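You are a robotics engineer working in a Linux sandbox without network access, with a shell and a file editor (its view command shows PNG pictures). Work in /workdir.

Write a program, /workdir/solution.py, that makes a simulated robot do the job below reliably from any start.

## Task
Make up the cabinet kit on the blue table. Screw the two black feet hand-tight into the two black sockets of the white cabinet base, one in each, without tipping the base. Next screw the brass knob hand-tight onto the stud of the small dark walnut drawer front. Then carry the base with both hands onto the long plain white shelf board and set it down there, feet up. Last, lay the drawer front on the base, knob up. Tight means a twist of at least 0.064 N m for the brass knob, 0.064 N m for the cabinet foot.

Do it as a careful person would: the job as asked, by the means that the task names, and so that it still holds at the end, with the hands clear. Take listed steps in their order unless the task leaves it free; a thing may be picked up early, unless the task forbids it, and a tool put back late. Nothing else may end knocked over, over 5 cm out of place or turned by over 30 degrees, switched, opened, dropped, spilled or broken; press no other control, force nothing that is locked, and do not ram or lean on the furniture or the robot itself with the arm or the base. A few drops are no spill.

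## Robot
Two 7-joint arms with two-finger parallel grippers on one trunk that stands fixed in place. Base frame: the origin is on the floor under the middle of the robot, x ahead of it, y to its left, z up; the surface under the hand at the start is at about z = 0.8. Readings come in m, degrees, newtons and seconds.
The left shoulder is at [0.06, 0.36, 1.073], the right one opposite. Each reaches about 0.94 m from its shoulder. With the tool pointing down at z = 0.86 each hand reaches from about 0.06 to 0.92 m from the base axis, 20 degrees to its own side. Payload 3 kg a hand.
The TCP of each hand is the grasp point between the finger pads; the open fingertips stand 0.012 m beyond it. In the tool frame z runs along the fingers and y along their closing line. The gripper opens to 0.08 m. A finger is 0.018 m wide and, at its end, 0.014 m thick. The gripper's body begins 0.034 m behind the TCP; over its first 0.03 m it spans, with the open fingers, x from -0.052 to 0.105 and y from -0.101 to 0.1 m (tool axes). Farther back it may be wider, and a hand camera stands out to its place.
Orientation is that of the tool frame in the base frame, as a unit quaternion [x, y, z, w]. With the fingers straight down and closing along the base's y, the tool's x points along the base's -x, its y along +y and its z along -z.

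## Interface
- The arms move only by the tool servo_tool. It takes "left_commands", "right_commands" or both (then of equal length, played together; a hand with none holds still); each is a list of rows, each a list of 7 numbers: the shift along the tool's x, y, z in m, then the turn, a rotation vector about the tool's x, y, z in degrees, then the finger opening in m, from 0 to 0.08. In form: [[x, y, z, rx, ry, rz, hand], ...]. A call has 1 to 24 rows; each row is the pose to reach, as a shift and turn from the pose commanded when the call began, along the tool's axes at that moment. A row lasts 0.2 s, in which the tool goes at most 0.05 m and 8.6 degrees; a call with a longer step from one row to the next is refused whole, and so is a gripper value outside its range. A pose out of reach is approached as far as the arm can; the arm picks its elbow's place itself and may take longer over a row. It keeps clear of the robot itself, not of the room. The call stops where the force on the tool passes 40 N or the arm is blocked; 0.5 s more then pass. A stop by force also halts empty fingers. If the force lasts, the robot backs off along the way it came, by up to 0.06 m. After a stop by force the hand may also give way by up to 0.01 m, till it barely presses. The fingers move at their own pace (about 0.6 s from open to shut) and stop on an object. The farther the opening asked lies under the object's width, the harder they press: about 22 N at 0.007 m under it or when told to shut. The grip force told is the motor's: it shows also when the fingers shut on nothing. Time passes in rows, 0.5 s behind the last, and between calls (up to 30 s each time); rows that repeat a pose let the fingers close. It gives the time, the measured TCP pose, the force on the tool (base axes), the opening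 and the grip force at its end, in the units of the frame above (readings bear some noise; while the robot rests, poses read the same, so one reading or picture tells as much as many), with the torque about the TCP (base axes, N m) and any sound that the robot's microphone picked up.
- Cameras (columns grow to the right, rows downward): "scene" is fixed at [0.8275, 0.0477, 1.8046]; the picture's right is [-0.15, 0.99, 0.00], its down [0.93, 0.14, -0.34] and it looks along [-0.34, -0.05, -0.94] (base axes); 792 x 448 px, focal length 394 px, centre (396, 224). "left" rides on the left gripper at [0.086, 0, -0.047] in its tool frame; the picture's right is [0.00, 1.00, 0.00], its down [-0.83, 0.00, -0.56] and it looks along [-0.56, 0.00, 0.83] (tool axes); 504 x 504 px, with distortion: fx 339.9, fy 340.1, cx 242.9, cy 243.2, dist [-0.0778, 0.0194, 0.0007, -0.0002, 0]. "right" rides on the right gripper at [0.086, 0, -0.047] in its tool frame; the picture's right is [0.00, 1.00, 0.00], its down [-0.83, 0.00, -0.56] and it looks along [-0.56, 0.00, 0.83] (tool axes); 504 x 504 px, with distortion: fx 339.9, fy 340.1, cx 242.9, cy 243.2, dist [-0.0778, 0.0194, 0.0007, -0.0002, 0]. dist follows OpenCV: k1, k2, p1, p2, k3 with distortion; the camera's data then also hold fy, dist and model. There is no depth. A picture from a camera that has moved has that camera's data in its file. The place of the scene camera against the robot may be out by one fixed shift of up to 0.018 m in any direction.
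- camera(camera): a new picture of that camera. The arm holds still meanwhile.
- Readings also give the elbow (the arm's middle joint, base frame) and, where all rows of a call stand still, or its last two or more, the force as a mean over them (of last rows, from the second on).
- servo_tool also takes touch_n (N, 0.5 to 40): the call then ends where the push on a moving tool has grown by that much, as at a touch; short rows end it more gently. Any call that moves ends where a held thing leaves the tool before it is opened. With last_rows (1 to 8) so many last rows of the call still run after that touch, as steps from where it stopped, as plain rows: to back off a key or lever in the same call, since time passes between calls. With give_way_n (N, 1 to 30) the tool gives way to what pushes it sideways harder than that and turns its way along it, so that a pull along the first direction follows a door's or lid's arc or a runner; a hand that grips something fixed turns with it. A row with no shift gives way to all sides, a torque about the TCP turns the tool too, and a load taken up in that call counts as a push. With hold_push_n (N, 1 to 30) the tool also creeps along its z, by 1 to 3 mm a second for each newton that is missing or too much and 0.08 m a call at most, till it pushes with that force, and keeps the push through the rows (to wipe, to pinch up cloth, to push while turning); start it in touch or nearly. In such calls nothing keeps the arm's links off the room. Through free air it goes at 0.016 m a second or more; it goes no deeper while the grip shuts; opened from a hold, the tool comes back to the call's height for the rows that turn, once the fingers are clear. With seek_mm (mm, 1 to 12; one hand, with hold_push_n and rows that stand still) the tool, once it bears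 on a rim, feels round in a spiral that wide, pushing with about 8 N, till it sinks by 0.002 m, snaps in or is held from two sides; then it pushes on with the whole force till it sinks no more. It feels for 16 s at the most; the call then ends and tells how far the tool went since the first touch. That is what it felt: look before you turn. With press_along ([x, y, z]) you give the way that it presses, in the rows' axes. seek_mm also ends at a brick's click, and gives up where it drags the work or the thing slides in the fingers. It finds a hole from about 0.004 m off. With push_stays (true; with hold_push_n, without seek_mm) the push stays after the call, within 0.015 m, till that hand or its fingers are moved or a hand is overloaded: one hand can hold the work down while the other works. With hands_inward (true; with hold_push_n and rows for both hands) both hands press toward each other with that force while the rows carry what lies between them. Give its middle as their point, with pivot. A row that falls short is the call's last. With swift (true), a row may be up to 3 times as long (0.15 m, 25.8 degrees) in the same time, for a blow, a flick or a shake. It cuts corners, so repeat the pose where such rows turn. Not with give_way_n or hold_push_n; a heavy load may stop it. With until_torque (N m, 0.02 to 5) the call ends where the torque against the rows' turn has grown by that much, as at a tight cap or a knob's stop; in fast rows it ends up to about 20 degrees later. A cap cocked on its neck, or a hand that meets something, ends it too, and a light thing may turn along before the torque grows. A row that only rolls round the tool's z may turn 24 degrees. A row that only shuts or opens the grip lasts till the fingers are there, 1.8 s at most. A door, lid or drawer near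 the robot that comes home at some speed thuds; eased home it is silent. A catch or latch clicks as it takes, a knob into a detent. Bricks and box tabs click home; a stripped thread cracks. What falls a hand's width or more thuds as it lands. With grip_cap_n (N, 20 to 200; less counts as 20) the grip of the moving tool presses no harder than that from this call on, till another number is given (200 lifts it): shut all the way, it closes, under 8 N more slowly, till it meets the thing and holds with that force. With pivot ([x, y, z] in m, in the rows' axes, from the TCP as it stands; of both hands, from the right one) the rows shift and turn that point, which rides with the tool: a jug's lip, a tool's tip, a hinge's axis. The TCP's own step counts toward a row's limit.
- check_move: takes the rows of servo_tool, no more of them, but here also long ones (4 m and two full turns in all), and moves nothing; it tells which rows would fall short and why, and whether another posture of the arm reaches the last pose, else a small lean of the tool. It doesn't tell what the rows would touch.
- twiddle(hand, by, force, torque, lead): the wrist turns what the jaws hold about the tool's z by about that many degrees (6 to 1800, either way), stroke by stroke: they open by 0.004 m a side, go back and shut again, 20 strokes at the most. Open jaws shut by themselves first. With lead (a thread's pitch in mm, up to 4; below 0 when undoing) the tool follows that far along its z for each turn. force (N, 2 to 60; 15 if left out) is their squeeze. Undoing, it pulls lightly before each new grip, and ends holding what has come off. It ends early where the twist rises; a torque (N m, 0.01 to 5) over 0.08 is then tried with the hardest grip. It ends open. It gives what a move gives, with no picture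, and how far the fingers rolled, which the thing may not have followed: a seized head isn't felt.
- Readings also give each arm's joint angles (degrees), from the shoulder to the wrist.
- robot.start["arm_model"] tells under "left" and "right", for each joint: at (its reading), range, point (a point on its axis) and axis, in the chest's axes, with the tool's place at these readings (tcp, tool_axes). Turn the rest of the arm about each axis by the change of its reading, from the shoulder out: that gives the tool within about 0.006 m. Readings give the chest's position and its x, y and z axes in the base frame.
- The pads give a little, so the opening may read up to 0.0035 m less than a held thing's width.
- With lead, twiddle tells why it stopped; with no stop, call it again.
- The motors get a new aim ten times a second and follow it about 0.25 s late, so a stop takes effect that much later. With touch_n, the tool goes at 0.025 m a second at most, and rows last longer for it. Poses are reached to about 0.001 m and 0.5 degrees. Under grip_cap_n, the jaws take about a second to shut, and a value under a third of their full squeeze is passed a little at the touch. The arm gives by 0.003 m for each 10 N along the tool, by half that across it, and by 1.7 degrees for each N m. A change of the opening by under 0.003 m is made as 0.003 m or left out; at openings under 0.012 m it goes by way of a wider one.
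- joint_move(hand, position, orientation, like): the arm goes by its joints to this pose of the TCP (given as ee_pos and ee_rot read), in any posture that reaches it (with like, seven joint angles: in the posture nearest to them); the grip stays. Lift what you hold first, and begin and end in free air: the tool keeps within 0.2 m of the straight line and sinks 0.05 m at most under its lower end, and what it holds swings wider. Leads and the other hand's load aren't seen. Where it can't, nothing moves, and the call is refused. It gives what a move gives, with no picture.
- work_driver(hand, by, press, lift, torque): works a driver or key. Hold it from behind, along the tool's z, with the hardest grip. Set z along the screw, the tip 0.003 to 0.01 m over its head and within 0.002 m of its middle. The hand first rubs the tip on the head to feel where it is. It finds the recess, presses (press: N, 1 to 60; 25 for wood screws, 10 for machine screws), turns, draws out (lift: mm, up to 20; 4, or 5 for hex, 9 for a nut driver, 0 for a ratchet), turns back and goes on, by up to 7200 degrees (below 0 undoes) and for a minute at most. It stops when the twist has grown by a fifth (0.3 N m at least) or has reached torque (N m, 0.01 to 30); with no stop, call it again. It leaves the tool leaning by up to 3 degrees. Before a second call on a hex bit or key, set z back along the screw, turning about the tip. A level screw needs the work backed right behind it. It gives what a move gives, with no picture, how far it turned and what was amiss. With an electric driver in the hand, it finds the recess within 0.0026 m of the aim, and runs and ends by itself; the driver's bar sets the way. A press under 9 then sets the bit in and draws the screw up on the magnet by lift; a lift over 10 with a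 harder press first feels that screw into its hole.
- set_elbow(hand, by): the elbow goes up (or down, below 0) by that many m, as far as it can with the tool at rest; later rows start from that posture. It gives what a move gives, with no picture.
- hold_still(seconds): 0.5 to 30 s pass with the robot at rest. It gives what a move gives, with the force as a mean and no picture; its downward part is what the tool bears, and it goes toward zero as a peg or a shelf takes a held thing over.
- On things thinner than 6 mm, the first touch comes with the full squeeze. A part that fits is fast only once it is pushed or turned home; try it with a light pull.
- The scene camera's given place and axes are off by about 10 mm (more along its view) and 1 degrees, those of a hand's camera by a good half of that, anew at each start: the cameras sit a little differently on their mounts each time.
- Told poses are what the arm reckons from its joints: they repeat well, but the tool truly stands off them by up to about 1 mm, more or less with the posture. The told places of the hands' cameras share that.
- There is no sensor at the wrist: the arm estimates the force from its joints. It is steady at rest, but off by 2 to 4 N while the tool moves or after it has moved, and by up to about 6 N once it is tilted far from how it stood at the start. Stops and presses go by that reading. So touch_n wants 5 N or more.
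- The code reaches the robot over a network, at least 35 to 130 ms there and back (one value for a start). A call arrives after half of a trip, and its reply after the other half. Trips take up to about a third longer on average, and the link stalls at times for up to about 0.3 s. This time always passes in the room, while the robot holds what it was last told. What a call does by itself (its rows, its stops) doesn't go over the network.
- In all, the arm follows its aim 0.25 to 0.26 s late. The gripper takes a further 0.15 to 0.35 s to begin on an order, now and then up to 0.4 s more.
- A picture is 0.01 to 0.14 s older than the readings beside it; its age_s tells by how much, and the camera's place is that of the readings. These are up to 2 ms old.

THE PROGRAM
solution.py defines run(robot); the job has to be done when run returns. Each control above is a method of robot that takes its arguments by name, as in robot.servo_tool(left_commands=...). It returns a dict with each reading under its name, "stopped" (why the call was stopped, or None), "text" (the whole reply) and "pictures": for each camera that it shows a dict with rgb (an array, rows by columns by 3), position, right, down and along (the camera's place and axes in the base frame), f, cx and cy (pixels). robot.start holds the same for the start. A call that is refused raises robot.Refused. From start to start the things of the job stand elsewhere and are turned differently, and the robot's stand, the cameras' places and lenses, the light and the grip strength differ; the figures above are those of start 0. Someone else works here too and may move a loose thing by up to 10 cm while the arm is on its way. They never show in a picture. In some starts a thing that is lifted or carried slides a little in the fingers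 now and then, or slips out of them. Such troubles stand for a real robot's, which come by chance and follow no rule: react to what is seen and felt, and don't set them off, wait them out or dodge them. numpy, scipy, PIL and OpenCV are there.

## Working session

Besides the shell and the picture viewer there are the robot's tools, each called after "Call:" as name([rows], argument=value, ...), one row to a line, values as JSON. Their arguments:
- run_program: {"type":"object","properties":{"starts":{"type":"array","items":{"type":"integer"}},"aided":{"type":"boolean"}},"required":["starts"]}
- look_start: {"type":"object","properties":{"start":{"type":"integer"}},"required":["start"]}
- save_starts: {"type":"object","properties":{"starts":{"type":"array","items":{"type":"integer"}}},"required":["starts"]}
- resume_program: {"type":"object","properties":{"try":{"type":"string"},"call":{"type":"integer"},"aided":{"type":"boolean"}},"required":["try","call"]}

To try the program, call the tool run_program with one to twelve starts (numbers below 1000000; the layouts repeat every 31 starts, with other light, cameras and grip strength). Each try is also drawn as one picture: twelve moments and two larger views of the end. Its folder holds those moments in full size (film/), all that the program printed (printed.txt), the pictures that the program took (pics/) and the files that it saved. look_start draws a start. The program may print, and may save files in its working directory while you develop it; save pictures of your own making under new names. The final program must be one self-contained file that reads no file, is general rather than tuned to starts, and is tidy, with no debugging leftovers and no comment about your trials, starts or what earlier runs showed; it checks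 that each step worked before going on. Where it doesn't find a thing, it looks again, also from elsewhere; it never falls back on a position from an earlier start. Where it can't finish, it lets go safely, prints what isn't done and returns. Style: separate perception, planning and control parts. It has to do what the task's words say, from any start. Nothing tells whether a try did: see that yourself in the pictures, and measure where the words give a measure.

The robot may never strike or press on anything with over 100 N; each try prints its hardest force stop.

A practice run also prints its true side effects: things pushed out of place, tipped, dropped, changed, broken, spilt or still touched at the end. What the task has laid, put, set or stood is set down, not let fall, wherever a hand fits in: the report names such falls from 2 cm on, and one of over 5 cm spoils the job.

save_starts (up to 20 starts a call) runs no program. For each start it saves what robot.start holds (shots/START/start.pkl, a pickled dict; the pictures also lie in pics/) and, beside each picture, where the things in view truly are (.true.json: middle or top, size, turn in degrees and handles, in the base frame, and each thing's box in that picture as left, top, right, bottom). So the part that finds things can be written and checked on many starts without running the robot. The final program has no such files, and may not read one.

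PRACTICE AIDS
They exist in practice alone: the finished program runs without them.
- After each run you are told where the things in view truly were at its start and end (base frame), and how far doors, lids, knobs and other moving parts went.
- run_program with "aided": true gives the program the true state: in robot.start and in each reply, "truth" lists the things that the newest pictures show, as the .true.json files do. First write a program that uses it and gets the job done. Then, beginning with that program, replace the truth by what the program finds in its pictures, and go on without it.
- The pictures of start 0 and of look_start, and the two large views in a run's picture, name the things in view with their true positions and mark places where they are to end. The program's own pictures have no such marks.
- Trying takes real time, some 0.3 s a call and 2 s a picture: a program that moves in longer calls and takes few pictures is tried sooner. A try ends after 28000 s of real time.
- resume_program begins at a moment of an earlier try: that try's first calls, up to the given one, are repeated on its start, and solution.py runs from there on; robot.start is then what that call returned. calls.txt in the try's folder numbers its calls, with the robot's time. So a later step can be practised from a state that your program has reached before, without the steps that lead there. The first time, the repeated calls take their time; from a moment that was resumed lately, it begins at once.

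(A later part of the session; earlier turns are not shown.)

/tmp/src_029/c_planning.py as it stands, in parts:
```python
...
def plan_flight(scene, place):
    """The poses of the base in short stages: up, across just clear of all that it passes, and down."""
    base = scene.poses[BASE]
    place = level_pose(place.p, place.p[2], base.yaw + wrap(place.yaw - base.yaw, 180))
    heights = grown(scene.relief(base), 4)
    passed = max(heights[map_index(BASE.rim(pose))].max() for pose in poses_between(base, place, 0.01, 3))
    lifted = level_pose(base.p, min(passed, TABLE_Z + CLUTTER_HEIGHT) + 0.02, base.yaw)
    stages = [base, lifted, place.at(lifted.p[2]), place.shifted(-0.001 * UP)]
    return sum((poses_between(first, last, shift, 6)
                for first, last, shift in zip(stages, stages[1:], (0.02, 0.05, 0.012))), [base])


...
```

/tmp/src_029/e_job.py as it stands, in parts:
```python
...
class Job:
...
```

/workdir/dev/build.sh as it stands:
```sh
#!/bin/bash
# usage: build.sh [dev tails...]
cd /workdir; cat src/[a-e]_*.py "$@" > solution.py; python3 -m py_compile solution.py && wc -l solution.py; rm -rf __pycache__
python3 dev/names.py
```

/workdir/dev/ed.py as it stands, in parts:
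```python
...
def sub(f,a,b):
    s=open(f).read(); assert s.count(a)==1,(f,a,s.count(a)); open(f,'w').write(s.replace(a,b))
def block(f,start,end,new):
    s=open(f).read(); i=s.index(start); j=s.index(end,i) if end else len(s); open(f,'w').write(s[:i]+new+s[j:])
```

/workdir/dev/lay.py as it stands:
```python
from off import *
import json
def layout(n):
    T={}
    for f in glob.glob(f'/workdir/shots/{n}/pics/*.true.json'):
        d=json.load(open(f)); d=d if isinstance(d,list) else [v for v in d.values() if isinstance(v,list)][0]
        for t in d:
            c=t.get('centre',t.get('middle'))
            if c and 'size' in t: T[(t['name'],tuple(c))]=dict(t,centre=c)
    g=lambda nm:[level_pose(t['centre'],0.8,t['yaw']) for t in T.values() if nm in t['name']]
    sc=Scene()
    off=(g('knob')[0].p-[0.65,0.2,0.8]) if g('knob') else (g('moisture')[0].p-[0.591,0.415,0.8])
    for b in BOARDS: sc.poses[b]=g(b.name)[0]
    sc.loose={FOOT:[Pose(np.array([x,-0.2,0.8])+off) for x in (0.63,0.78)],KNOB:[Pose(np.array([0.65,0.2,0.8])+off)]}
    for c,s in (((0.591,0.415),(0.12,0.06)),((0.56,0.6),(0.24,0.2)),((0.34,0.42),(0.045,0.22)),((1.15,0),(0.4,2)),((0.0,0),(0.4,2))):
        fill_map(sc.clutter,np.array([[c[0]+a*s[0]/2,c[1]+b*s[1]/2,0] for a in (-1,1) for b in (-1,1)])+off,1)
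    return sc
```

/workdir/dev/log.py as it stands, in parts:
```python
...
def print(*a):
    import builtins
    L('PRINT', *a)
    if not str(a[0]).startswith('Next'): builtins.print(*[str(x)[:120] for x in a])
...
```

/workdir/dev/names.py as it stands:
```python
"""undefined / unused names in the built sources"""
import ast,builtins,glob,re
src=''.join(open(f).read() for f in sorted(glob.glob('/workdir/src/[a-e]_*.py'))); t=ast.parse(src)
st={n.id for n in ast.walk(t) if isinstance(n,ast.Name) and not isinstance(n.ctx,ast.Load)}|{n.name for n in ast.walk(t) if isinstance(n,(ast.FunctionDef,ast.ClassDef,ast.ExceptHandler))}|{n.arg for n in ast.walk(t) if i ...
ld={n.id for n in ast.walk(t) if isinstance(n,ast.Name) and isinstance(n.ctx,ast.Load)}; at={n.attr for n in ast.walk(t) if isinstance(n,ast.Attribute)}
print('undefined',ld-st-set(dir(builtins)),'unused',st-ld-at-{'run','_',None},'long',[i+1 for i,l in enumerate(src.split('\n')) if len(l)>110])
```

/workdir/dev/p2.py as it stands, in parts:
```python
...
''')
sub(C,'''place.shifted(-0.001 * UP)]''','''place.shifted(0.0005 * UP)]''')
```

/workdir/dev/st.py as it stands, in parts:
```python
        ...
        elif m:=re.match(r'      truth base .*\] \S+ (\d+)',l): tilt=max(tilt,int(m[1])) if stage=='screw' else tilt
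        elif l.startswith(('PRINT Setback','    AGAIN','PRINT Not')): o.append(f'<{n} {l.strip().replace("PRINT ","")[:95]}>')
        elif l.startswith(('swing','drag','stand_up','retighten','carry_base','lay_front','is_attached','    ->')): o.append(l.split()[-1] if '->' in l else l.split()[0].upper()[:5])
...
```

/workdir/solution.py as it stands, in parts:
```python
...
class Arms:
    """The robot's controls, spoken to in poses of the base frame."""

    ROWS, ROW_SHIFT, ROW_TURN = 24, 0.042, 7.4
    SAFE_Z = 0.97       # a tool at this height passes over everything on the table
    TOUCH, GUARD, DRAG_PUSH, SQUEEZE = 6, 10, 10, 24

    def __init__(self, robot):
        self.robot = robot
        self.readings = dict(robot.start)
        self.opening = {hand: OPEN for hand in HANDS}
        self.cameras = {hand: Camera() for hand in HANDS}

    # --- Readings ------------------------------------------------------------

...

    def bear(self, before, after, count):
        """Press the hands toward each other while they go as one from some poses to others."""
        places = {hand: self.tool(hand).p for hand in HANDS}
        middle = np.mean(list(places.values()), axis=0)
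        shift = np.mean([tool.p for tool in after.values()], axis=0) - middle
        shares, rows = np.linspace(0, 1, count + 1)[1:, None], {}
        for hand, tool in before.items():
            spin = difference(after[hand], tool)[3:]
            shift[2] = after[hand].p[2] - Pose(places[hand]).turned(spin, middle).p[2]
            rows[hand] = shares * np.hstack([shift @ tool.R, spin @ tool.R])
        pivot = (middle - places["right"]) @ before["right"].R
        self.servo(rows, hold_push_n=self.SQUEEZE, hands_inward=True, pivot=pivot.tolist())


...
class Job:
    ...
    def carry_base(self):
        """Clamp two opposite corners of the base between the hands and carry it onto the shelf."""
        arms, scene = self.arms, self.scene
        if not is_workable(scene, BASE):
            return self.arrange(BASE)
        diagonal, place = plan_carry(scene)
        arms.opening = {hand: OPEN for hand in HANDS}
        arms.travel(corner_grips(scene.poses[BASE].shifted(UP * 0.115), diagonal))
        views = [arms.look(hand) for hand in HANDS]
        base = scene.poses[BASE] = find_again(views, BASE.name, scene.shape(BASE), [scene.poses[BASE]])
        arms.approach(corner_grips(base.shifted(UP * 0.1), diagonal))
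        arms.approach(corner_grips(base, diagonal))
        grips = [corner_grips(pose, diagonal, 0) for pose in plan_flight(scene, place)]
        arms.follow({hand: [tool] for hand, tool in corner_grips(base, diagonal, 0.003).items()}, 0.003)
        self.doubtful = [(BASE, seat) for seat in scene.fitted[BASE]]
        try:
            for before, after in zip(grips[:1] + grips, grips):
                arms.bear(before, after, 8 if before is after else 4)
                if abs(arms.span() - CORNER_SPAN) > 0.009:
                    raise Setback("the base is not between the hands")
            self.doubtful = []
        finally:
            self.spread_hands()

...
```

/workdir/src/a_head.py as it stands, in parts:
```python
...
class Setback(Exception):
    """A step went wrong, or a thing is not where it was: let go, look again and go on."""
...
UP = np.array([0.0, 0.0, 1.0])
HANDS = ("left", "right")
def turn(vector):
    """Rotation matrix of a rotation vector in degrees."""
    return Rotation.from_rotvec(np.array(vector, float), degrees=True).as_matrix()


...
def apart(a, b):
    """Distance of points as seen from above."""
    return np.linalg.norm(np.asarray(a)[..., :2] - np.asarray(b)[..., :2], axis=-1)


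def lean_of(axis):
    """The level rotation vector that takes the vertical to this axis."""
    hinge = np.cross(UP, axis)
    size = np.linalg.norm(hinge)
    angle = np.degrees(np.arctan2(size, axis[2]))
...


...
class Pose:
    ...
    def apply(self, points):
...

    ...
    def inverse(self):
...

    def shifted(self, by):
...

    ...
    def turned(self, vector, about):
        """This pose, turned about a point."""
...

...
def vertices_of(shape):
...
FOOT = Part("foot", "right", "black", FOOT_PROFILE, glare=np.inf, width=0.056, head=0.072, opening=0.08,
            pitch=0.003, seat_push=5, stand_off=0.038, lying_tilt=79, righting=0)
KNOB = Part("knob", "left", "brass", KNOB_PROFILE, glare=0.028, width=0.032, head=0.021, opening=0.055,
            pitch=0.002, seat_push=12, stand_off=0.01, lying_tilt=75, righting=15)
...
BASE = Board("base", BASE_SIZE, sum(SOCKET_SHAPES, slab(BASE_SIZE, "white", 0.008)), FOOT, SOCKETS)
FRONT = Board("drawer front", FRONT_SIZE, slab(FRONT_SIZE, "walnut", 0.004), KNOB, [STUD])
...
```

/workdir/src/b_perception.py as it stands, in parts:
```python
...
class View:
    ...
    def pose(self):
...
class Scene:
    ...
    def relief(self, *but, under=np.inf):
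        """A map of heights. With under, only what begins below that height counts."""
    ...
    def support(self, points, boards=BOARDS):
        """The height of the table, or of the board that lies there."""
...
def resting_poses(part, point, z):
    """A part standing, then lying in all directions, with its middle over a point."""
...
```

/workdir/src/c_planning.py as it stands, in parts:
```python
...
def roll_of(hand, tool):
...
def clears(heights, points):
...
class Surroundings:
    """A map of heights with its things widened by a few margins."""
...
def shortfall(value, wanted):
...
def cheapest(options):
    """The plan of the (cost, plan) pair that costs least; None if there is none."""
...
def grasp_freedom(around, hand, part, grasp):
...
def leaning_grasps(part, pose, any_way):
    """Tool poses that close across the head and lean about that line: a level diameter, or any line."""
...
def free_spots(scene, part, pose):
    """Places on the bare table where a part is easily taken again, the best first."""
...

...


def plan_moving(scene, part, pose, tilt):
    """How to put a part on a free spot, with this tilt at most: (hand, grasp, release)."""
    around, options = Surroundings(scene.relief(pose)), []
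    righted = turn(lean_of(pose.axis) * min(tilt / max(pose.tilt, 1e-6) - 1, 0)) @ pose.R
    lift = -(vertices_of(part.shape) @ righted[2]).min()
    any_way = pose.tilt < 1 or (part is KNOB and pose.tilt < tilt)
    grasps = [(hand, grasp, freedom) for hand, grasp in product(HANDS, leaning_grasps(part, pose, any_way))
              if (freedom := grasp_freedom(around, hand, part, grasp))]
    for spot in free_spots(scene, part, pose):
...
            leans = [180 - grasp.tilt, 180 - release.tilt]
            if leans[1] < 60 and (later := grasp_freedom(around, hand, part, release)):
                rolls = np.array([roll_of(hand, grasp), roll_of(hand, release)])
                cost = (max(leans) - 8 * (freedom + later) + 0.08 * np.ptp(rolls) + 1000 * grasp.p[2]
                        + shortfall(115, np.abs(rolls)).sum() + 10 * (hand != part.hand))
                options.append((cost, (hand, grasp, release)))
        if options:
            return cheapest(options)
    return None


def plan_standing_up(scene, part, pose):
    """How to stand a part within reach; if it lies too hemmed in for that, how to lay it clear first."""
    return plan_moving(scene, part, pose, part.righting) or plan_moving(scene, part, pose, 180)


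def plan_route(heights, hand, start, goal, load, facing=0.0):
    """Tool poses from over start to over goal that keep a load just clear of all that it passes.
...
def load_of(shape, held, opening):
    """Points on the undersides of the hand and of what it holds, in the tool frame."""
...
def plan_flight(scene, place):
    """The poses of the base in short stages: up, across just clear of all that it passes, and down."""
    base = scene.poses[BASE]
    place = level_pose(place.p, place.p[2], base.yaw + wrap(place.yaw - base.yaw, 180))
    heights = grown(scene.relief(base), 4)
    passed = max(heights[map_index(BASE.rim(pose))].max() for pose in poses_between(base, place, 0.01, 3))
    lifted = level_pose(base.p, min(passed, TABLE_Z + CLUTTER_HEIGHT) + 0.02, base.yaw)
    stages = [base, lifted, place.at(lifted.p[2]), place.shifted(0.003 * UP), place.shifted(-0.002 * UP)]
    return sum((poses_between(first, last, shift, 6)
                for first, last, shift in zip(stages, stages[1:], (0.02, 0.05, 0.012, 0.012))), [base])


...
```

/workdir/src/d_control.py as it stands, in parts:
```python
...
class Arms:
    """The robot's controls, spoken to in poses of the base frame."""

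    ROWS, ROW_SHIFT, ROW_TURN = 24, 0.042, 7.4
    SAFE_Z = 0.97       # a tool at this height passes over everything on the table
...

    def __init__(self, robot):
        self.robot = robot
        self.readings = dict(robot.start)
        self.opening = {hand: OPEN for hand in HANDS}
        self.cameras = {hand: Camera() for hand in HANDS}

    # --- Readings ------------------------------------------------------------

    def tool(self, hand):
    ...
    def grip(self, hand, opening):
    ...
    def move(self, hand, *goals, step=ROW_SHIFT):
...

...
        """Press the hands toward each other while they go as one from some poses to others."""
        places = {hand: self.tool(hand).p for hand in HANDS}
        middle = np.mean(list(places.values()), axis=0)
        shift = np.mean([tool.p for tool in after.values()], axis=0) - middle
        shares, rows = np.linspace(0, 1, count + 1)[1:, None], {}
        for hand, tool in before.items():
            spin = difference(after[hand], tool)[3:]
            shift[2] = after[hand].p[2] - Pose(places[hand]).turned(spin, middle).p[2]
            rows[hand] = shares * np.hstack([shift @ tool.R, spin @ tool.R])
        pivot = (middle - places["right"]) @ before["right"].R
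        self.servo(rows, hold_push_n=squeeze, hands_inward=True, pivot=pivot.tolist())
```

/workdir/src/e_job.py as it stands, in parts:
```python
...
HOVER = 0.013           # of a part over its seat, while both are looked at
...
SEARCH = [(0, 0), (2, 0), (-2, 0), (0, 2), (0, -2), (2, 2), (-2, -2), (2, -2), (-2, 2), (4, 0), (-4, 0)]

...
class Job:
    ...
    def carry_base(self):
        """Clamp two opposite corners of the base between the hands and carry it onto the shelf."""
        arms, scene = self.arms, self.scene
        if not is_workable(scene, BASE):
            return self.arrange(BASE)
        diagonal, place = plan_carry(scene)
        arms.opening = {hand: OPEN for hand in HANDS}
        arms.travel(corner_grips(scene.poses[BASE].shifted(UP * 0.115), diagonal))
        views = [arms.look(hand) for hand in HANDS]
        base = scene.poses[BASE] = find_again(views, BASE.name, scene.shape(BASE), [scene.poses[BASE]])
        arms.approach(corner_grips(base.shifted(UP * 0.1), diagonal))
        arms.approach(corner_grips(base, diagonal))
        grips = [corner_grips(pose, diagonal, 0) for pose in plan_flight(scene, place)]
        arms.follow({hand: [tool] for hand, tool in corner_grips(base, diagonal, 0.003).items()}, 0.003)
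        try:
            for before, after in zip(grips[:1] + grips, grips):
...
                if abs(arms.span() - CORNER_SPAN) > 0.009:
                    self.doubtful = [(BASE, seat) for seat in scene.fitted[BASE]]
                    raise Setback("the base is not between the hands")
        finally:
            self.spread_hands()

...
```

```bash
cd /workdir/dev && cat > p3.py <<'E'
from ed import *
sub(C,'''place.shifted(0.0005 * UP)]''','''place.shifted(0.003 * UP), place.shifted(-0.002 * UP)]''')
sub(C,'''(0.02, 0.05, 0.012))), [base])''','''(0.02, 0.05, 0.012, 0.012))), [base])''')
sub(D,'''    TOUCH, GUARD, DRAG_PUSH, SQUEEZE = 6, 10, 10, 24
''','''    TOUCH, GUARD, DRAG_PUSH = 6, 10, 10
''')
sub(D,'''def bear(self, before, after, count):''','''def bear(self, before, after, count, squeeze):''')
sub(D,'''hold_push_n=self.SQUEEZE''','''hold_push_n=squeeze''')
sub(E,'''                arms.bear(before, after, 8 if before is after else 4)
''','''                squeeze = LANDING_SQUEEZE if after is grips[-1] else CARRYING_SQUEEZE
                arms.bear(before, after, 8 if before is after else 4, squeeze)
''')
sub(E,'''SEARCH = [''','''CARRYING_SQUEEZE = 24
LANDING_SQUEEZE = 11    # lets the fingers slide on the base once the shelf bears it
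SEARCH = [''')
block(C,'def plan_moving(','def plan_standing_up(','''def head_is_open(around, part, pose):
    """Whether a hand could take the part from its head's side, as is needed to stand it up."""
    return any(grasp_freedom(around, hand, part, grasp) > 1 for grasp in leaning_grasps(part, pose, False)
               if grasp.axis @ pose.axis < -0.7 for hand in HANDS)


def plan_moving(scene, part, pose, tilt):
    """How to put a part on a free spot, with this tilt at most: (hand, grasp, release)."""
    around, options = Surroundings(scene.relief(pose)), []
    righted = turn(lean_of(pose.axis) * min(tilt / max(pose.tilt, 1e-6) - 1, 0)) @ pose.R
    lift = -(vertices_of(part.shape) @ righted[2]).min()
    any_way = pose.tilt < 1 or (part is KNOB and pose.tilt < tilt)
    grasps = [(hand, grasp, freedom) for hand, grasp in product(HANDS, leaning_grasps(part, pose, any_way))
              if (freedom := grasp_freedom(around, hand, part, grasp))]
    for spot in free_spots(scene, part, pose):
        goals = [Pose(spot + UP * lift, turn(UP * spin) @ righted) for spin in range(-180, 180, 20)]
        goals = [goal for goal in goals if goal.tilt < 45 or head_is_open(around, part, goal)]
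        for (hand, grasp, freedom), goal in product(grasps, goals):
            release = goal @ pose.inverse() @ grasp
            leans = [180 - grasp.tilt, 180 - release.tilt]
            if leans[1] < 60 and (later := grasp_freedom(around, hand, part, release)):
                rolls = np.array([roll_of(hand, grasp), roll_of(hand, release)])
                cost = (max(leans) - 8 * (freedom + later) + 0.08 * np.ptp(rolls) + 1000 * grasp.p[2]
                        + shortfall(115, np.abs(rolls)).sum() + 10 * (hand != part.hand))
                options.append((cost, (hand, grasp, release)))
        if options:
            return cheapest(options)
    return None


''')
E
cat ed.py; python3 p3.py; grep -c "def plan_standing_up" ../src/c_planning.py; cat > t20.py <<'E'
from lay import *
rng=np.random.default_rng(0); res=[]
for k in range(60):
    sc=layout(k%31); part=(FOOT,KNOB)[k%2]; old=sc.loose[part].pop(0)
    if part is KNOB: sc.loose[FOOT]=[]; sc.fitted[BASE]=[0,1]; b=sc.poses[BASE]; sc.poses[BASE]=b.turned(UP*90,b.p).shifted([-0.02,-0.01,0])
    goal=sc.poses[BASE if part is FOOT else FRONT].p; R=sc.relief()
    while True:
        q=old.p+(goal-old.p)*rng.uniform(0,1)+np.append(rng.normal(0,0.05,2),0); z=float(sc.support(q))
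        p=resting_poses(part,q,z)[rng.integers(1,25)]
        if clears(R,p.apply(vertices_of(part.shape))+UP*0.001): break
    sc.loose[part].append(p); o=part.name[0]
    for i in range(3):
        t=time.time(); pl=plan_standing_up(sc,part,p); o+=(f"({time.time()-t:.0f}s)" if time.time()-t>4 else '')
        if not pl: o+=':none'+str(q[:2].round(2)); break
        n=pl[2]@pl[1].inverse()@p; o+=f">{180-pl[1].tilt:.0f}+{180-pl[2].tilt:.0f}/{apart(n.p,p.p)*100:.0f}"; p=sc.loose[part][-1]=n
        if p.tilt<20: break
    else: o+='LOOP'
    res.append(o)
print(*res)
E
time python3 t20.py
```

```text
A='/workdir/src/a_head.py';B='/workdir/src/b_perception.py';C='/workdir/src/c_planning.py';D='/workdir/src/d_control.py';E='/workdir/src/e_job.py';LOGF='/workdir/dev/log.py'
def sub(f,a,b):
    s=open(f).read(); assert s.count(a)==1,(f,a,s.count(a)); open(f,'w').write(s.replace(a,b))
def block(f,start,end,new):
    s=open(f).read(); i=s.index(start); j=s.index(end,i) if end else len(s); open(f,'w').write(s[:i]+new+s[j:])
1
f>40+39/20 k>35+25/7 f>40+39/2 k>25+35/12 f>40+39/3 k>25+35/6 f>25+25/3>40+39/0 k>15+45/5 f>20+59/10 k>35+25/13 f>30+49/15 k>35+25/1 f>35+44/8 k>10+10/5>25+35/0 f>40+39/15 k>0+0/15>35+25/0 f>0+0/12>40+39/0 k>35+25/13 f>40+39/27 k>15+45/3 f>30+49/8 k>10+10/7>35+25/0 f>30+49/29 k>0+0/11>35+25/0 f>0+0/16>30+49/0 k>0+0/13>25+35/0 f>40+39/21 k>0+0/14>0+0/0>0+0/0LOOP f>40+39/19 k>50+10/9 f>35+44/9 k>0+0/15>35+25/0 f>40+39/1 k>30+30/19 f>0+0/17>40+39/0 k>15+45/1 f>30+49/0 k>0+0/9>25+35/0 f>35+44/3 k>25+35/13 f:none[ 0.74 -0.15] k>10+10/6>15+45/0 f>40+39/18 k>25+35/8 f>0+0/11>40+39/0 k>0+0/10>35+25/0 f>5+5/1>40+39/0 k>35+25/0 f>40+39/6 k>20+20/18>0+0/0>0+0/0LOOP f>40+39/20 k>0+0/2>15+45/0 f>40+39/16 k>0+0/10>0+0/0>0+0/0LOOP f>40+39/9 k>0+0/3>25+35/0 f>40+39/16 k>25+35/16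 f>30+49/6 k>25+35/5
real	0m29.099s
user	0m28.984s
sys	0m0.196s
```

```bash
cd /workdir/dev && sed "s/    else: o+='LOOP'/    else:\n        ar=Surroundings(sc.relief(p)); print(k,p.p,round(heading(p.axis)),[(h[0],round(180-g.tilt),round(float(g.axis@p.axis),2),round(float(g.R[2,0]),2),f) for h in HANDS for g in leaning_grasps(part,p,False) if (f:=grasp_freedom(ar,h,part,g)) and g.axis@p.axis<-0.3])/; s/^print(\*res)//" t20.py > /tmp/t20b.py && PYTHONPATH=. python3 /tmp/t20b.py | cut -c1-900
```

```text
Traceback (most recent call last):
  File "/tmp/t20b.py", line 1, in <module>
    from lay import *
  File "/workdir/dev/lay.py", line 1, in <module>
    from off import *
  File "/workdir/dev/off.py", line 4, in <module>
    for f in sorted(glob.glob('/workdir/src/[a-e]_*.py')): exec(compile(open(f).read(),f,'exec'))
                                                           ~~~~^^^^^^^^^^^^^^^^^^^^^^^^^^^^^^^^^^
  File "/workdir/src/a_head.py", line 13, in <module>
    import cv2
ModuleNotFoundError: No module named 'cv2'
```

```bash
cd /workdir/dev && cp /tmp/t20b.py . && python3 t20b.py | cut -c1-900
```

```text
27 [0.652  0.268  0.8104] -45 [('l', 5, -0.34, 0.09, 3), ('l', 5, -0.34, 0.09, 3), ('l', 10, -0.42, 0.17, 3), ('l', 10, -0.42, 0.17, 3), ('l', 15, -0.5, 0.26, 3), ('l', 15, -0.5, 0.26, 3), ('l', 20, -0.57, 0.34, 3), ('l', 20, -0.57, 0.34, 3), ('l', 25, -0.64, 0.42, 3), ('l', 25, -0.64, 0.42, 3), ('l', 30, -0.71, 0.5, 3), ('l', 30, -0.71, 0.5, 3)]
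49 [0.676  0.196  0.8105] -60 [('l', 5, -0.34, 0.09, 3), ('l', 5, -0.34, 0.09, 3), ('l', 10, -0.42, 0.17, 3), ('l', 10, -0.42, 0.17, 3), ('l', 15, -0.5, 0.26, 3), ('l', 15, -0.5, 0.26, 3), ('l', 20, -0.57, 0.34, 3), ('l', 20, -0.57, 0.34, 3), ('l', 25, -0.64, 0.42, 3), ('l', 25, -0.64, 0.42, 3), ('l', 30, -0.71, 0.5, 1), ('l', 30, -0.71, 0.5, 3)]
53 [0.652  0.22   0.8104] -75 [('l', 5, -0.34, 0.09, 3), ('l', 5, -0.34, 0.09, 3), ('l', 10, -0.42, 0.17, 3), ('l', 10, -0.42, 0.17, 3), ('l', 15, -0.5, 0.26, 3), ('l', 15, -0.5, 0.26, 3), ('l', 20, -0.57, 0.34, 3), ('l', 20, -0.57, 0.34, 3), ('l', 25, -0.64, 0.42, 3), ('l', 25, -0.64, 0.42, 3), ('l', 30, -0.71, 0.5, 3)]
```

```bash
cd /workdir/dev && sed -i 's/pose.axis < -0.7 for/pose.axis < -0.76 for/' ../src/c_planning.py && python3 t20.py | tr ' ' '\n' | grep -c . ; python3 t20.py | tr ' ' '\n' | grep "LOOP\|none"; cat > knobdrop.py <<'E'
# drops the knob (and then goes on with the knob step only)
MAX_ROUNDS = 9
_steps = Job.steps_left
def steps_left(self): return [s for s in _steps(self) if 'knob' in s[0]]
Job.steps_left = steps_left
_bring = Job.bring
DROPS = [0]
def bring(self, goal, facing=0.0):
    load = self.load
    if DROPS[0] < 2 and load.part is KNOB:
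        DROPS[0] += 1
        rng = np.random.default_rng(int(abs(self.scene.poses[FRONT].yaw) * 1000) % 100000)
        route = plan_route(self.scene.relief(load.home), load.hand, self.arms.tool(load.hand), goal, load_of(load.shape, load.held, load.part.width), facing)
        k = int(len(route) * rng.uniform(0.25, 0.8)); end = route[k]
        if load.home.tilt < 1: end = end.turned(45 * rng.choice([-1, 1]) * end.R[:, 1], end.p).shifted(UP * 0.03)
        self.arms.move(load.hand, *route[:k], end, step=0.02)
        self.arms.grip(load.hand, 0.055); self.arms.move(load.hand, end.shifted(UP * 0.05)); self.arms.grip(load.hand, 0)
        raise Setback("TEST DROP")
    return _bring(self, goal, facing)
Job.bring = bring
E
cd .. && dev/build.sh dev/log.py dev/knobdrop.py
```

```text
62
f:none[
1874 solution.py
undefined set() unused {'__matmul__', '__post_init__', '__init__'} long []
```

Call:
run_program(starts=[4,6,8,9,10,13], aided=true)

```text
start 4: the program ran to its end; ended at 239 s after 123 calls; force stops 0; side effects: none; picture: runs/030_start4/film.png
truly, at the start (base frame, m): upturned cabinet base middle [0.719, -0.054, 0.815], turned 160.0 degrees; walnut drawer front middle [0.814, 0.229, 0.809], turned 65.0 degrees; white cabinet shelf middle [0.35, -0.05, 0.808], turned 90.0 degrees; cabinet foot middle [0.63, -0.25, 0.839], turned 90.0 degrees; meter power button middle [0.62, 0.365, 0.836], slid to -0.0 (shut 0.0, open 0.003); brass knob middle [0.65, 0.15, 0.814], turned 90.0 degrees; cabinet foot middle [0.78, -0.25, 0.839], turned 90.0 degrees; moisture meter middle [0.591, 0.365, 0.814], turned 90.0 degrees; nail batten middle [0.34, 0.37, 0.819], turned 92.0 degrees; cordless driver middle [0.53, 0.537, 0.83], turned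 90.0 degrees; cordless driver battery middle [0.638, 0.52, 0.83], turned 90.0 degrees; rubber mallet middle [0.255, 0.56, 0.829], turned -90.0 degrees
truly, at the end (base frame, m): upturned cabinet base middle [0.719, -0.054, 0.815], turned 160.0 degrees; walnut drawer front middle [0.816, 0.228, 0.809], turned 57.0 degrees; white cabinet shelf middle [0.35, -0.05, 0.808], turned 90.0 degrees; meter power button middle [0.62, 0.365, 0.836], slid to -0.0 (shut 0.0, open 0.003); cordless driver middle [0.53, 0.537, 0.83], turned 90.0 degrees; moisture meter middle [0.591, 0.365, 0.814], turned 90.0 degrees; driver trigger middle [0.52, 0.555, 0.83], slid to -0.0 (shut 0.0, open 0.008); nail batten middle [0.34, 0.37, 0.819], turned 92.0 degrees; cordless driver battery middle [0.638, 0.52, 0.83], turned 90.0 degrees; cabinet foot middle [0.63, -0.25, 0.839], turned 90.0 degrees; rubber mallet middle [0.255, 0.56, 0.829], turned -90.0 degrees; cabinet foot middle [0.78, -0.25, 0.839], turned 90.0 degrees; table fence middle [0.535, -0.761, 0.82], slid to 0.0 (shut 0.0, open 0.42); brass knob middle [0.816, 0.228, 0.832], turned 73.0 degrees
truly, parts that move: meter power button slides from 0 (shut) to 3 (open) mm: -0 at the start, -0 to -0 on the way, -0 at the end; first nail slides from 0 (shut) to 20 (open) mm: 0 at the start, 0 to 0 on the way, 0 at the end; driver trigger slides from 0 (shut) to 8 (open) mm: -0 at the start, -0 to -0 on the way, -0 at the end; table fence slides from 0 (shut) to 420 (open) mm: 0 at the start, 0 to 0 on the way, 0 at the end
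Setback: TEST DROP
Setback: TEST DROP
The job is done.

start 6: the program ran to its end; ended at 205 s after 107 calls; force stops 0; side effects: none; picture: runs/030_start6/film.png
truly, at the start (base frame, m): upturned cabinet base middle [0.744, -0.122, 0.815], turned 10.0 degrees; walnut drawer front middle [0.853, 0.175, 0.809], turned 53.0 degrees; white cabinet shelf middle [0.4, -0.1, 0.808], turned 90.0 degrees; meter power button middle [0.67, 0.315, 0.836], slid to -0.0 (shut 0.0, open 0.003); moisture meter middle [0.641, 0.315, 0.814], turned 90.0 degrees; brass knob middle [0.7, 0.1, 0.814], turned 90.0 degrees; cabinet foot middle [0.68, -0.3, 0.839], turned 90.0 degrees; nail batten middle [0.39, 0.32, 0.819], turned 92.0 degrees; cordless driver battery middle [0.688, 0.47, 0.83], turned 90.0 degrees; cordless driver middle [0.58, 0.487, 0.83], turned 90.0 degrees; cabinet foot middle [0.83, -0.3, 0.839], turned 90.0 degrees; rubber mallet middle [0.305, 0.51, 0.829], turned -90.0 degrees
truly, at the end (base frame, m): upturned cabinet base middle [0.744, -0.122, 0.815], turned 10.0 degrees; walnut drawer front middle [0.795, 0.202, 0.809], turned 47.0 degrees; white cabinet shelf middle [0.4, -0.1, 0.808], turned 90.0 degrees; driver direction slider middle [0.561, 0.466, 0.853], slid to 0.01 (shut 0.0, open 0.02); cordless driver middle [0.58, 0.487, 0.83], turned 90.0 degrees; driver trigger middle [0.57, 0.505, 0.83], slid to -0.0 (shut 0.0, open 0.008); first nail middle [0.392, 0.26, 0.854], slid to 0.0 (shut 0.0, open 0.02); nail batten middle [0.39, 0.32, 0.819], turned 92.0 degrees; driver chuck middle [0.525, 0.578, 0.83], turned to -0.0 degrees (shut 0.0, open 360.0); meter power button middle [0.67, 0.315, 0.836], slid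 to -0.0 (shut 0.0, open 0.003); moisture meter middle [0.641, 0.315, 0.814], turned 90.0 degrees; rubber mallet middle [0.305, 0.51, 0.829], turned -90.0 degrees; cordless driver battery middle [0.688, 0.47, 0.83], turned 90.0 degrees; cabinet foot middle [0.68, -0.3, 0.839], turned 90.0 degrees; hammer middle [0.43, 0.62, 0.816], turned 90.0 degrees; cabinet foot middle [0.83, -0.3, 0.839], turned 90.0 degrees
truly, parts that move: meter power button slides from 0 (shut) to 3 (open) mm: -0 at the start, -0 to -0 on the way, -0 at the end; first nail slides from 0 (shut) to 20 (open) mm: 0 at the start, 0 to 0 on the way, 0 at the end; second nail slides from 0 (shut) to 20 (open) mm: 0 at the start, 0 to 0 on the way, 0 at the end; driver direction slider slides from 0 (shut) to 20 (open) mm: 10 at the start, 10 to 10 on the way, 10 at the end; driver trigger slides from 0 (shut) to 8 (open) mm: -0 at the start, -0 to -0 on the way, -0 at the end; tape cover turns from 0 (shut) to 100 (open) degrees: -0 at the start, -0 to -0 on the way, -0 at the end; driver chuck turns from 0 (shut) to 360 (open) degrees: -0 at the start, -0 to -0 on the way, -0 at the end
Setback: TEST DROP
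Setback: TEST DROP
The job is done.

start 8: the program ran to its end; ended at 254 s after 134 calls; force stops 1, the hardest at 40 N; side effects: none; picture: runs/030_start8/film.png
truly, at the start (base frame, m): upturned cabinet base middle [0.7, -0.1, 0.815], turned -180.0 degrees; walnut drawer front middle [0.772, 0.14, 0.809], turned -173.0 degrees; white cabinet shelf middle [0.35, -0.1, 0.808], turned 90.0 degrees; cabinet foot middle [0.63, -0.3, 0.839], turned 90.0 degrees; brass knob middle [0.65, 0.1, 0.814], turned 90.0 degrees; cabinet foot middle [0.78, -0.3, 0.839], turned 90.0 degrees; meter power button middle [0.62, 0.315, 0.836], slid to -0.0 (shut 0.0, open 0.003); moisture meter middle [0.591, 0.315, 0.814], turned 90.0 degrees; nail batten middle [0.34, 0.32, 0.819], turned 92.0 degrees; driver direction slider middle [0.511, 0.466, 0.853], slid to 0.01 (shut 0.0, open 0.02)
truly, at the end (base frame, m): upturned cabinet base middle [0.7, -0.1, 0.815], turned -180.0 degrees; walnut drawer front middle [0.768, 0.105, 0.809], turned 179.0 degrees; white cabinet shelf middle [0.35, -0.1, 0.808], turned 90.0 degrees; driver direction slider middle [0.511, 0.466, 0.853], slid to 0.01 (shut 0.0, open 0.02); cordless driver middle [0.53, 0.487, 0.83], turned 90.0 degrees; driver trigger middle [0.52, 0.505, 0.83], slid to -0.0 (shut 0.0, open 0.008); meter power button middle [0.62, 0.315, 0.836], slid to -0.0 (shut 0.0, open 0.003); cordless driver battery middle [0.638, 0.47, 0.83], turned 90.0 degrees; moisture meter middle [0.591, 0.315, 0.814], turned 90.0 degrees; cabinet foot middle [0.63, -0.3, 0.839], turned 90.0 degrees; driver chuck middle [0.475, 0.578, 0.83], turned to -0.0 degrees (shut 0.0, open 360.0); nail batten middle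 [0.34, 0.32, 0.819], turned 92.0 degrees; rubber mallet middle [0.255, 0.51, 0.829], turned -90.0 degrees; cabinet foot middle [0.78, -0.3, 0.839], turned 90.0 degrees; tape cover middle [0.545, 0.74, 0.857], turned to -0.0 degrees (shut 0.0, open 100.0); hammer middle [0.38, 0.62, 0.816], turned 90.0 degrees
truly, parts that move: meter power button slides from 0 (shut) to 3 (open) mm: -0 at the start, -0 to -0 on the way, -0 at the end; driver direction slider slides from 0 (shut) to 20 (open) mm: 10 at the start, 10 to 10 on the way, 10 at the end; first nail slides from 0 (shut) to 20 (open) mm: 0 at the start, 0 to 0 on the way, 0 at the end; second nail slides from 0 (shut) to 20 (open) mm: 0 at the start, 0 to 0 on the way, 0 at the end; driver trigger slides from 0 (shut) to 8 (open) mm: -0 at the start, -0 to -0 on the way, -0 at the end; fence lock lever turns from 0 (shut) to 70 (open) degrees: -0 at the start, -0 to -0 on the way, -0 at the end; driver chuck turns from 0 (shut) to 360 (open) degrees: -0 at the start, -0 to -0 on the way, -0 at the end; tape cover turns from 0 (shut) to 100 (open) degrees: -0 at the start, -0 to -0 on the way, -0 at the end
Setback: TEST DROP
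Setback: TEST DROP
Setback: stopped in row 2 (left hand): the force on the tool passed its limit at 40 N (the readings are from after the s
The job is done.

start 9: the program ran to its end; ended at 300 s after 156 calls; force stops 0; side effects: front knob tipped; picture: runs/030_start9/film.png
truly, at the start (base frame, m): upturned cabinet base middle [0.7, 0.0, 0.815], turned -180.0 degrees; walnut drawer front middle [0.79, 0.268, 0.809], turned -65.0 degrees; white cabinet shelf middle [0.309, -0.002, 0.808], turned 89.0 degrees; cabinet foot middle [0.63, -0.2, 0.839], turned 90.0 degrees; brass knob middle [0.65, 0.2, 0.814], turned 90.0 degrees; cabinet foot middle [0.78, -0.2, 0.839], turned 90.0 degrees; meter power button middle [0.62, 0.415, 0.836], slid to -0.0 (shut 0.0, open 0.003); moisture meter middle [0.591, 0.415, 0.814], turned 90.0 degrees; nail batten middle [0.34, 0.42, 0.819], turned 92.0 degrees; driver direction slider middle [0.511, 0.566, 0.853], slid to 0.01 (shut 0.0, open 0.02)
truly, at the end (base frame, m): 
truly, parts that move: meter power button slides from 0 (shut) to 3 (open) mm: -0 at the start, -0 to -0 on the way, -0 at the end; driver direction slider slides from 0 (shut) to 20 (open) mm: 10 at the start, 10 to 10 on the way, 10 at the end; first nail slides from 0 (shut) to 20 (open) mm: 0 at the start, 0 to 0 on the way, 0 at the end; driver trigger slides from 0 (shut) to 8 (open) mm: -0 at the start, -0 to -0 on the way, -0 at the end; table fence slides from 0 (shut) to 420 (open) mm: 0 at the start, 0 to 0 on the way, 0 at the end; driver chuck turns from 0 (shut) to 360 (open) degrees: -0 at the start, -0 to -0 on the way, -0 at the end
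Setback: TEST DROP
Setback: TEST DROP
Setback: the knob is not where it was
Setback: the left hand met nothing under it
Setback: the knob is not where it was
Setback: the left hand met nothing under it
Setback: the knob is not where it was
Setback: the left hand met nothing under it
Setback: the knob is not where it was
Not done: screw in a knob of the drawer front.

start 10: the program ran to its end; ended at 304 s after 151 calls; force stops 0; side effects: front knob tipped; picture: runs/030_start10/film.png
truly, at the start (base frame, m): upturned cabinet base middle [0.7, -0.05, 0.815], turned 180.0 degrees; walnut drawer front middle [0.767, 0.258, 0.809], turned 10.0 degrees; white cabinet shelf middle [0.35, -0.05, 0.808], turned 90.0 degrees; cabinet foot middle [0.63, -0.25, 0.839], turned 90.0 degrees; cabinet foot middle [0.78, -0.25, 0.839], turned 90.0 degrees; brass knob middle [0.65, 0.15, 0.814], turned 90.0 degrees; meter power button middle [0.62, 0.365, 0.836], slid to -0.0 (shut 0.0, open 0.003); moisture meter middle [0.591, 0.365, 0.814], turned 90.0 degrees; nail batten middle [0.34, 0.37, 0.819], turned 92.0 degrees
truly, at the end (base frame, m): upturned cabinet base middle [0.7, -0.05, 0.815], turned -180.0 degrees; walnut drawer front middle [0.767, 0.258, 0.809], turned 10.0 degrees; white cabinet shelf middle [0.35, -0.05, 0.808], turned 90.0 degrees; meter power button middle [0.62, 0.365, 0.836], slid to -0.0 (shut 0.0, open 0.003); moisture meter middle [0.591, 0.365, 0.814], turned 90.0 degrees; first nail middle [0.342, 0.31, 0.854], slid to 0.0 (shut 0.0, open 0.02); nail batten middle [0.34, 0.37, 0.819], turned 92.0 degrees; cabinet foot middle [0.63, -0.25, 0.839], turned 90.0 degrees; rubber mallet middle [0.255, 0.56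, 0.829], turned -90.0 degrees; cabinet foot middle [0.78, -0.25, 0.839], turned 90.0 degrees; table fence middle [0.535, -0.761, 0.82], slid to 0.0 (shut 0.0, open 0.42)
truly, parts that move: meter power button slides from 0 (shut) to 3 (open) mm: -0 at the start, -0 to -0 on the way, -0 at the end; first nail slides from 0 (shut) to 20 (open) mm: 0 at the start, 0 to 0 on the way, 0 at the end; table fence slides from 0 (shut) to 420 (open) mm: 0 at the start, 0 to 0 on the way, 0 at the end; third castor fork turns from 0 (shut) to 360 (open) degrees: 0 at the start, 0 to 0 on the way, 0 at the end; driver direction slider slides from 0 (shut) to 20 (open) mm: 10 at the start, 10 to 10 on the way, 10 at the end; driver trigger slides from 0 (shut) to 8 (open) mm: -0 at the start, -0 to -0 on the way, -0 at the end; driver chuck turns from 0 (shut) to 360 (open) degrees: -0 at the start, -0 to -0 on the way, -0 at the end
Setback: TEST DROP
Setback: TEST DROP
Setback: stopped in row 7 (left hand): the held thing left the tool; the commanded pose is now the measured one
Setback: there is no way to take the knob
Setback: there is no way to take the knob
Setback: there is no way to take the knob
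Setback: there is no way to take the knob
Setback: there is no way to take the knob
Setback: there is no way to take the knob
Not done: screw in a knob of the drawer front.

start 13: the program ran to its end; ended at 248 s after 130 calls; force stops 0; side effects: front knob tipped; picture: runs/030_start13/film.png
truly, at the start (base frame, m): upturned cabinet base middle [0.7, -0.05, 0.815], turned -180.0 degrees; walnut drawer front middle [0.789, 0.193, 0.809], turned 138.0 degrees; white cabinet shelf middle [0.337, -0.045, 0.808], turned 85.0 degrees; brass knob middle [0.65, 0.15, 0.814], turned 90.0 degrees; meter power button middle [0.62, 0.365, 0.836], slid to -0.0 (shut 0.0, open 0.003); cabinet foot middle [0.63, -0.25, 0.839], turned 90.0 degrees; moisture meter middle [0.591, 0.365, 0.814], turned 90.0 degrees; nail batten middle [0.34, 0.37, 0.819], turned 92.0 degrees; driver direction slider middle [0.511, 0.516, 0.853], slid to 0.01 (shut 0.0, open 0.02); cabinet foot middle [0.78, -0.25, 0.839], turned 90.0 degrees; cordless driver middle [0.53, 0.537, 0.83], turned 90.0 degrees; cordless driver battery middle [0.638, 0.52, 0.83], turned 90.0 degrees; driver trigger middle [0.52, 0.555, 0.83], slid to -0.0 (shut 0.0, open 0.008)
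truly, at the end (base frame, m): upturned cabinet base middle [0.7, -0.05, 0.815], turned -180.0 degrees; walnut drawer front middle [0.789, 0.193, 0.809], turned 138.0 degrees; white cabinet shelf middle [0.337, -0.045, 0.808], turned 85.0 degrees; driver direction slider middle [0.511, 0.516, 0.853], slid to 0.01 (shut 0.0, open 0.02); meter power button middle [0.62, 0.365, 0.836], slid to -0.0 (shut 0.0, open 0.003); cordless driver middle [0.53, 0.537, 0.83], turned 90.0 degrees; moisture meter middle [0.591, 0.365, 0.814], turned 90.0 degrees; driver trigger middle [0.52, 0.555, 0.83], slid to -0.0 (shut 0.0, open 0.008); nail batten middle [0.34, 0.37, 0.819], turned 92.0 degrees; cordless driver battery middle [0.638, 0.52, 0.83], turned 90.0 degrees; cabinet foot middle [0.63, -0.25, 0.839], turned 90.0 degrees; driver chuck middle [0.475, 0.628, 0.83], turned to -0.0 degrees (shut 0.0, open 360.0); rubber mallet middle [0.255, 0.56, 0.829], turned -90.0 degrees; brass knob middle [0.666, 0.208, 0.814], turned -138.0 degrees; fence lock lever middle [0.513, -0.765, 0.852], turned to -0.0 degrees (shut 0.0, open 70.0); cabinet foot middle [0.78, -0.25, 0.839], turned 90.0 degrees
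truly, parts that move: meter power button slides from 0 (shut) to 3 (open) mm: -0 at the start, -0 to -0 on the way, -0 at the end; driver direction slider slides from 0 (shut) to 20 (open) mm: 10 at the start, 10 to 10 on the way, 10 at the end; driver trigger slides from 0 (shut) to 8 (open) mm: -0 at the start, -0 to -0 on the way, -0 at the end; first nail slides from 0 (shut) to 20 (open) mm: 0 at the start, 0 to 0 on the way, 0 at the end; fence lock lever turns from 0 (shut) to 70 (open) degrees: -0 at the start, -0 to -0 on the way, -0 at the end; table fence slides from 0 (shut) to 420 (open) mm: 0 at the start, 0 to 0 on the way, 0 at the end; driver chuck turns from 0 (shut) to 360 (open) degrees: -0 at the start, -0 to -0 on the way, -0 at the end
Setback: TEST DROP
Setback: TEST DROP
Setback: the knob is not where it was
Setback: the left hand met nothing under it
Setback: the knob is not where it was
Setback: the knob is not where it was
Setback: the knob is not where it was
Setback: the knob is not where it was
Setback: the knob is not where it was
Not done: screw in a knob of the drawer front.
```

```bash
cd /workdir/dev && for s in 9 10 13 8; do echo "== $s"; grep -E "truth knob|scene|PRINT Setback|AGAIN|stand_up|^mate|touch |held" ../runs/030_start$s/log.txt | sed -E 's/scene (\[.*\]) [0-9.]+ s \| shelf.*drawer front[^|]*/scene \1/; s/ +/ /g; s/PRINT Setback/SB/' | cut -c1-90 | head -32 | paste -sd';' ; done
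```

```text
== 9
 truth knob [0.65, 0.2, 0.814] 90.0 0; scene []| foot [ 0.6298 -0.1995 0.8 ] tilt 0 like 0.83 | foot [ 0.7796 -0.1993 0.8 ] tilt; truth knob [0.65, 0.2, 0.815] 90.0 0;mate drawer front 0; truth knob [0.65, 0.2, 0.825] 90.0 0; held [ 1.8 -0. 0. ] tilt 1.0 err [-1.2 -0.9 -0.2] 0; truth knob [0.754, 0.255, 0.876] 98.0 45; truth knob [0.753, 0.267, 0.833] 107.0 74;SB: TEST DROP; scene []| foot [ 0.6298 -0.1997 0.8 ] tilt 0 like 0.83 | foot [ 0.7794 -0.1995 0.8 ] tilt;stand_up knob; truth knob [0.754, 0.267, 0.832] 112.0 75; truth knob [0.695, 0.24, 0.834] 81.0 39; truth knob [0.695, 0.287, 0.816] -146.0 170;SETBACK in stand_up TEST DROP;SB: TEST DROP; scene []| foot [ 0.6296 -0.1996 0.8 ] tilt 0 like 0.83 | foot [ 0.7796 -0.1993 0.8 ] tilt; AGAIN FAILED knob 0.39 [-5.5 -2. 4.9];SB: the knob is not where it was; scene []| foot [ 0.6297 -0.1998 0.8 ] tilt 0 like 0.83 | foot [ 0.7796 -0.1995 0.8 ] tilt; truth knob [0.695, 0.298, 0.815] -143.0 180;mate drawer front 0; truth knob [0.695, 0.298, 0.825] -143.0 180; truth knob [0.695, 0.298, 0.826] -143.0 180; held [-8.4 -0.2 14.6] tilt 2.0 err [ 1.8 -0.1 -15. ] 180; truth knob [0.789, 0.277, 0.858] -74.0 180; truth knob [0.788, 0.276, 0.861] -74.0 180; held [2.1 0.6 0. ] tilt 0.7 err [ -0.5 -0.2 -14.8] 180; truth knob [0.791, 0.268, 0.86] -74.0 180; truth knob [0.791, 0.268, 0.839] -74.0 179;SB: the left hand met nothing under it; truth knob [0.695, 0.297, 0.859] -142.0 180
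== 10
 truth knob [0.65, 0.15, 0.814] 90.0 0; scene []| foot [ 0.6294 -0.2494 0.8 ] tilt 0 like 0.85 | foot [ 0.7787 -0.2492 0.8 ] tilt; truth knob [0.649, 0.15, 0.815] 90.0 0;mate drawer front 0; truth knob [0.649, 0.15, 0.825] 90.0 0; truth knob [0.65, 0.15, 0.825] 90.0 0; held [-0.5 0.4 -0. ] tilt 0.3 err [-0.6 0.4 0.4] 0; truth knob [0.727, 0.224, 0.875] 102.0 45; truth knob [0.729, 0.27, 0.832] -103.0 180;SB: TEST DROP; scene []| foot [ 0.6294 -0.2492 0.8 ] tilt 0 like 0.85 | foot [ 0.7787 -0.2491 0.8 ] tilt; truth knob [0.729, 0.27, 0.833] -102.0 180;mate drawer front 0; truth knob [0.729, 0.27, 0.843] -102.0 180; held [-21.6 -8.9 9.1] tilt 45.0 err [ 8. 16.7 -8.9] 180; truth knob [0.697, 0.265, 0.891] -108.0 135; truth knob [0.697, 0.239, 0.832] -101.0 180;SB: TEST DROP; scene []| foot [ 0.6296 -0.2493 0.8 ] tilt 0 like 0.84 | foot [ 0.7787 -0.2492 0.8 ] tilt; truth knob [0.697, 0.239, 0.833] -101.0 180;mate drawer front 0; truth knob [0.697, 0.238, 0.844] -101.0 180; held [-4.9 4.4 -5.6] tilt 35.1 err [-4.6 -0.5 5.7] 180; truth knob [0.851, 0.111, 0.815] 8.0 82; [59] t 113.0 7 l [0.7662, 0.2714, 0.8512] roll 136/128 lean 35.3 F [-0.7, -1.3, -0.1] Tz ;SETBACK in bring stopped in row 7 (left hand): the held thing left the tool; the commanded;SETBACK in mate stopped in row 7 (left hand): the held thing left the tool; the commanded ;SETBACK in fit_part stopped in row 7 (left hand): the held thing left the tool; the comman;SB: stopped in row 7 (left hand): the held thing left the tool; the commanded pose is now ; truth knob [0.887, -0.023, 0.815] -23.0 74; scene ['knob']| foot [ 0.6294 -0.2493 0.8 ] tilt 0 like 0.85 | foot [ 0.7787 -0.2491 0.8 ; truth knob [0.89, -0.024, 0.815] -23.0 74
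== 13
 truth knob [0.65, 0.15, 0.814] 90.0 0; scene []| foot [ 0.6304 -0.2495 0.8 ] tilt 0 like 0.85 | foot [ 0.7795 -0.2495 0.8 ] tilt; truth knob [0.65, 0.15, 0.815] 90.0 0;mate drawer front 0; truth knob [0.65, 0.15, 0.825] 90.0 0; held [0.7 0.1 0. ] tilt 0.8 err [-0.3 -0.1 -0.3] 0; truth knob [0.707, 0.168, 0.875] 97.0 45; truth knob [0.67, 0.243, 0.816] -129.0 81; truth knob [0.667, 0.245, 0.815] -128.0 74;SB: TEST DROP; scene []| foot [ 0.6304 -0.2496 0.8 ] tilt 0 like 0.85 | foot [ 0.7794 -0.2496 0.8 ] tilt;stand_up knob; truth knob [0.667, 0.244, 0.814] -128.0 75; truth knob [0.637, 0.239, 0.834] -138.0 75;SETBACK in stand_up TEST DROP;SB: TEST DROP; scene []| foot [ 0.6303 -0.2496 0.8 ] tilt 0 like 0.85 | foot [ 0.7794 -0.2496 0.8 ] tilt; AGAIN FAILED knob 0.39 [-4.2 -2.6 4.3];SB: the knob is not where it was; scene []| foot [ 0.6304 -0.2494 0.8 ] tilt 0 like 0.85 | foot [ 0.7796 -0.2494 0.8 ] tilt; truth knob [0.666, 0.209, 0.815] -138.0 180;mate drawer front 0; truth knob [0.666, 0.209, 0.826] -138.0 180; held [-7.6 -0.7 14.6] tilt 2.2 err [ 1.5 1.1 -14.5] 180; truth knob [0.789, 0.202, 0.858] -87.0 178; truth knob [0.788, 0.201, 0.86] -87.0 178; held [ 0.4 -0.4 0. ] tilt 0.9 err [ 0.4 0.5 -13.9] 178; truth knob [0.789, 0.193, 0.86] -87.0 177; truth knob [0.789, 0.193, 0.84] -87.0 177;SB: the left hand met nothing under it; truth knob [0.666, 0.209, 0.857] -138.0 180; truth knob [0.666, 0.208, 0.815] -138.0 180
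== 8
 truth knob [0.65, 0.1, 0.814] 90.0 0; scene []| foot [ 0.6294 -0.2999 0.8 ] tilt 0 like 0.83 | foot [ 0.7786 -0.2997 0.8 ] tilt; truth knob [0.65, 0.101, 0.815] 90.0 0;mate drawer front 0; truth knob [0.649, 0.101, 0.826] 90.0 0; held [ 1.5 0.3 -0. ] tilt 0.6 err [ 0.3 -0.6 0.5] 0; truth knob [0.672, 0.108, 0.876] 108.0 45; truth knob [0.717, 0.154, 0.815] 171.0 179;SB: TEST DROP; scene []| foot [ 0.6295 -0.2999 0.8 ] tilt 0 like 0.84 | foot [ 0.7789 -0.2999 0.8 ] tilt;stand_up knob; truth knob [0.719, 0.156, 0.815] 171.0 180; truth knob [0.713, 0.165, 0.839] 167.0 179; truth knob [0.677, 0.183, 0.815] -62.0 74;SETBACK in stand_up TEST DROP;SB: TEST DROP; scene []| foot [ 0.6297 -0.3001 0.8 ] tilt 0 like 0.84 | foot [ 0.7789 -0.2999 0.8 ] tilt;stand_up knob; truth knob [0.678, 0.183, 0.814] -62.0 75; truth knob [0.678, 0.194, 0.829] -36.0 19; truth knob [0.678, 0.194, 0.817] -36.0 19; touch 1.1; truth knob [0.67, 0.198, 0.814] -36.0 0; scene []| foot [ 0.6295 -0.3 0.8 ] tilt 0 like 0.83 | foot [ 0.7786 -0.2998 0.8 ] tilt 0 ; touch 0.6;SB: stopped in row 2 (left hand): the force on the tool passed its limit at 40 N (the read; scene []| foot [ 0.6295 -0.3 0.8 ] tilt 0 like 0.83 | foot [ 0.7787 -0.2999 0.8 ] tilt 0 ; touch 0.4; scene []| foot [ 0.6294 -0.3001 0.8 ] tilt 0 like 0.84 | foot [ 0.7787 -0.2999 0.8 ] tilt; truth knob [0.671, 0.198, 0.815] -36.0 0;mate drawer front 0; truth knob [0.671, 0.198, 0.826] -36.0 0
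```

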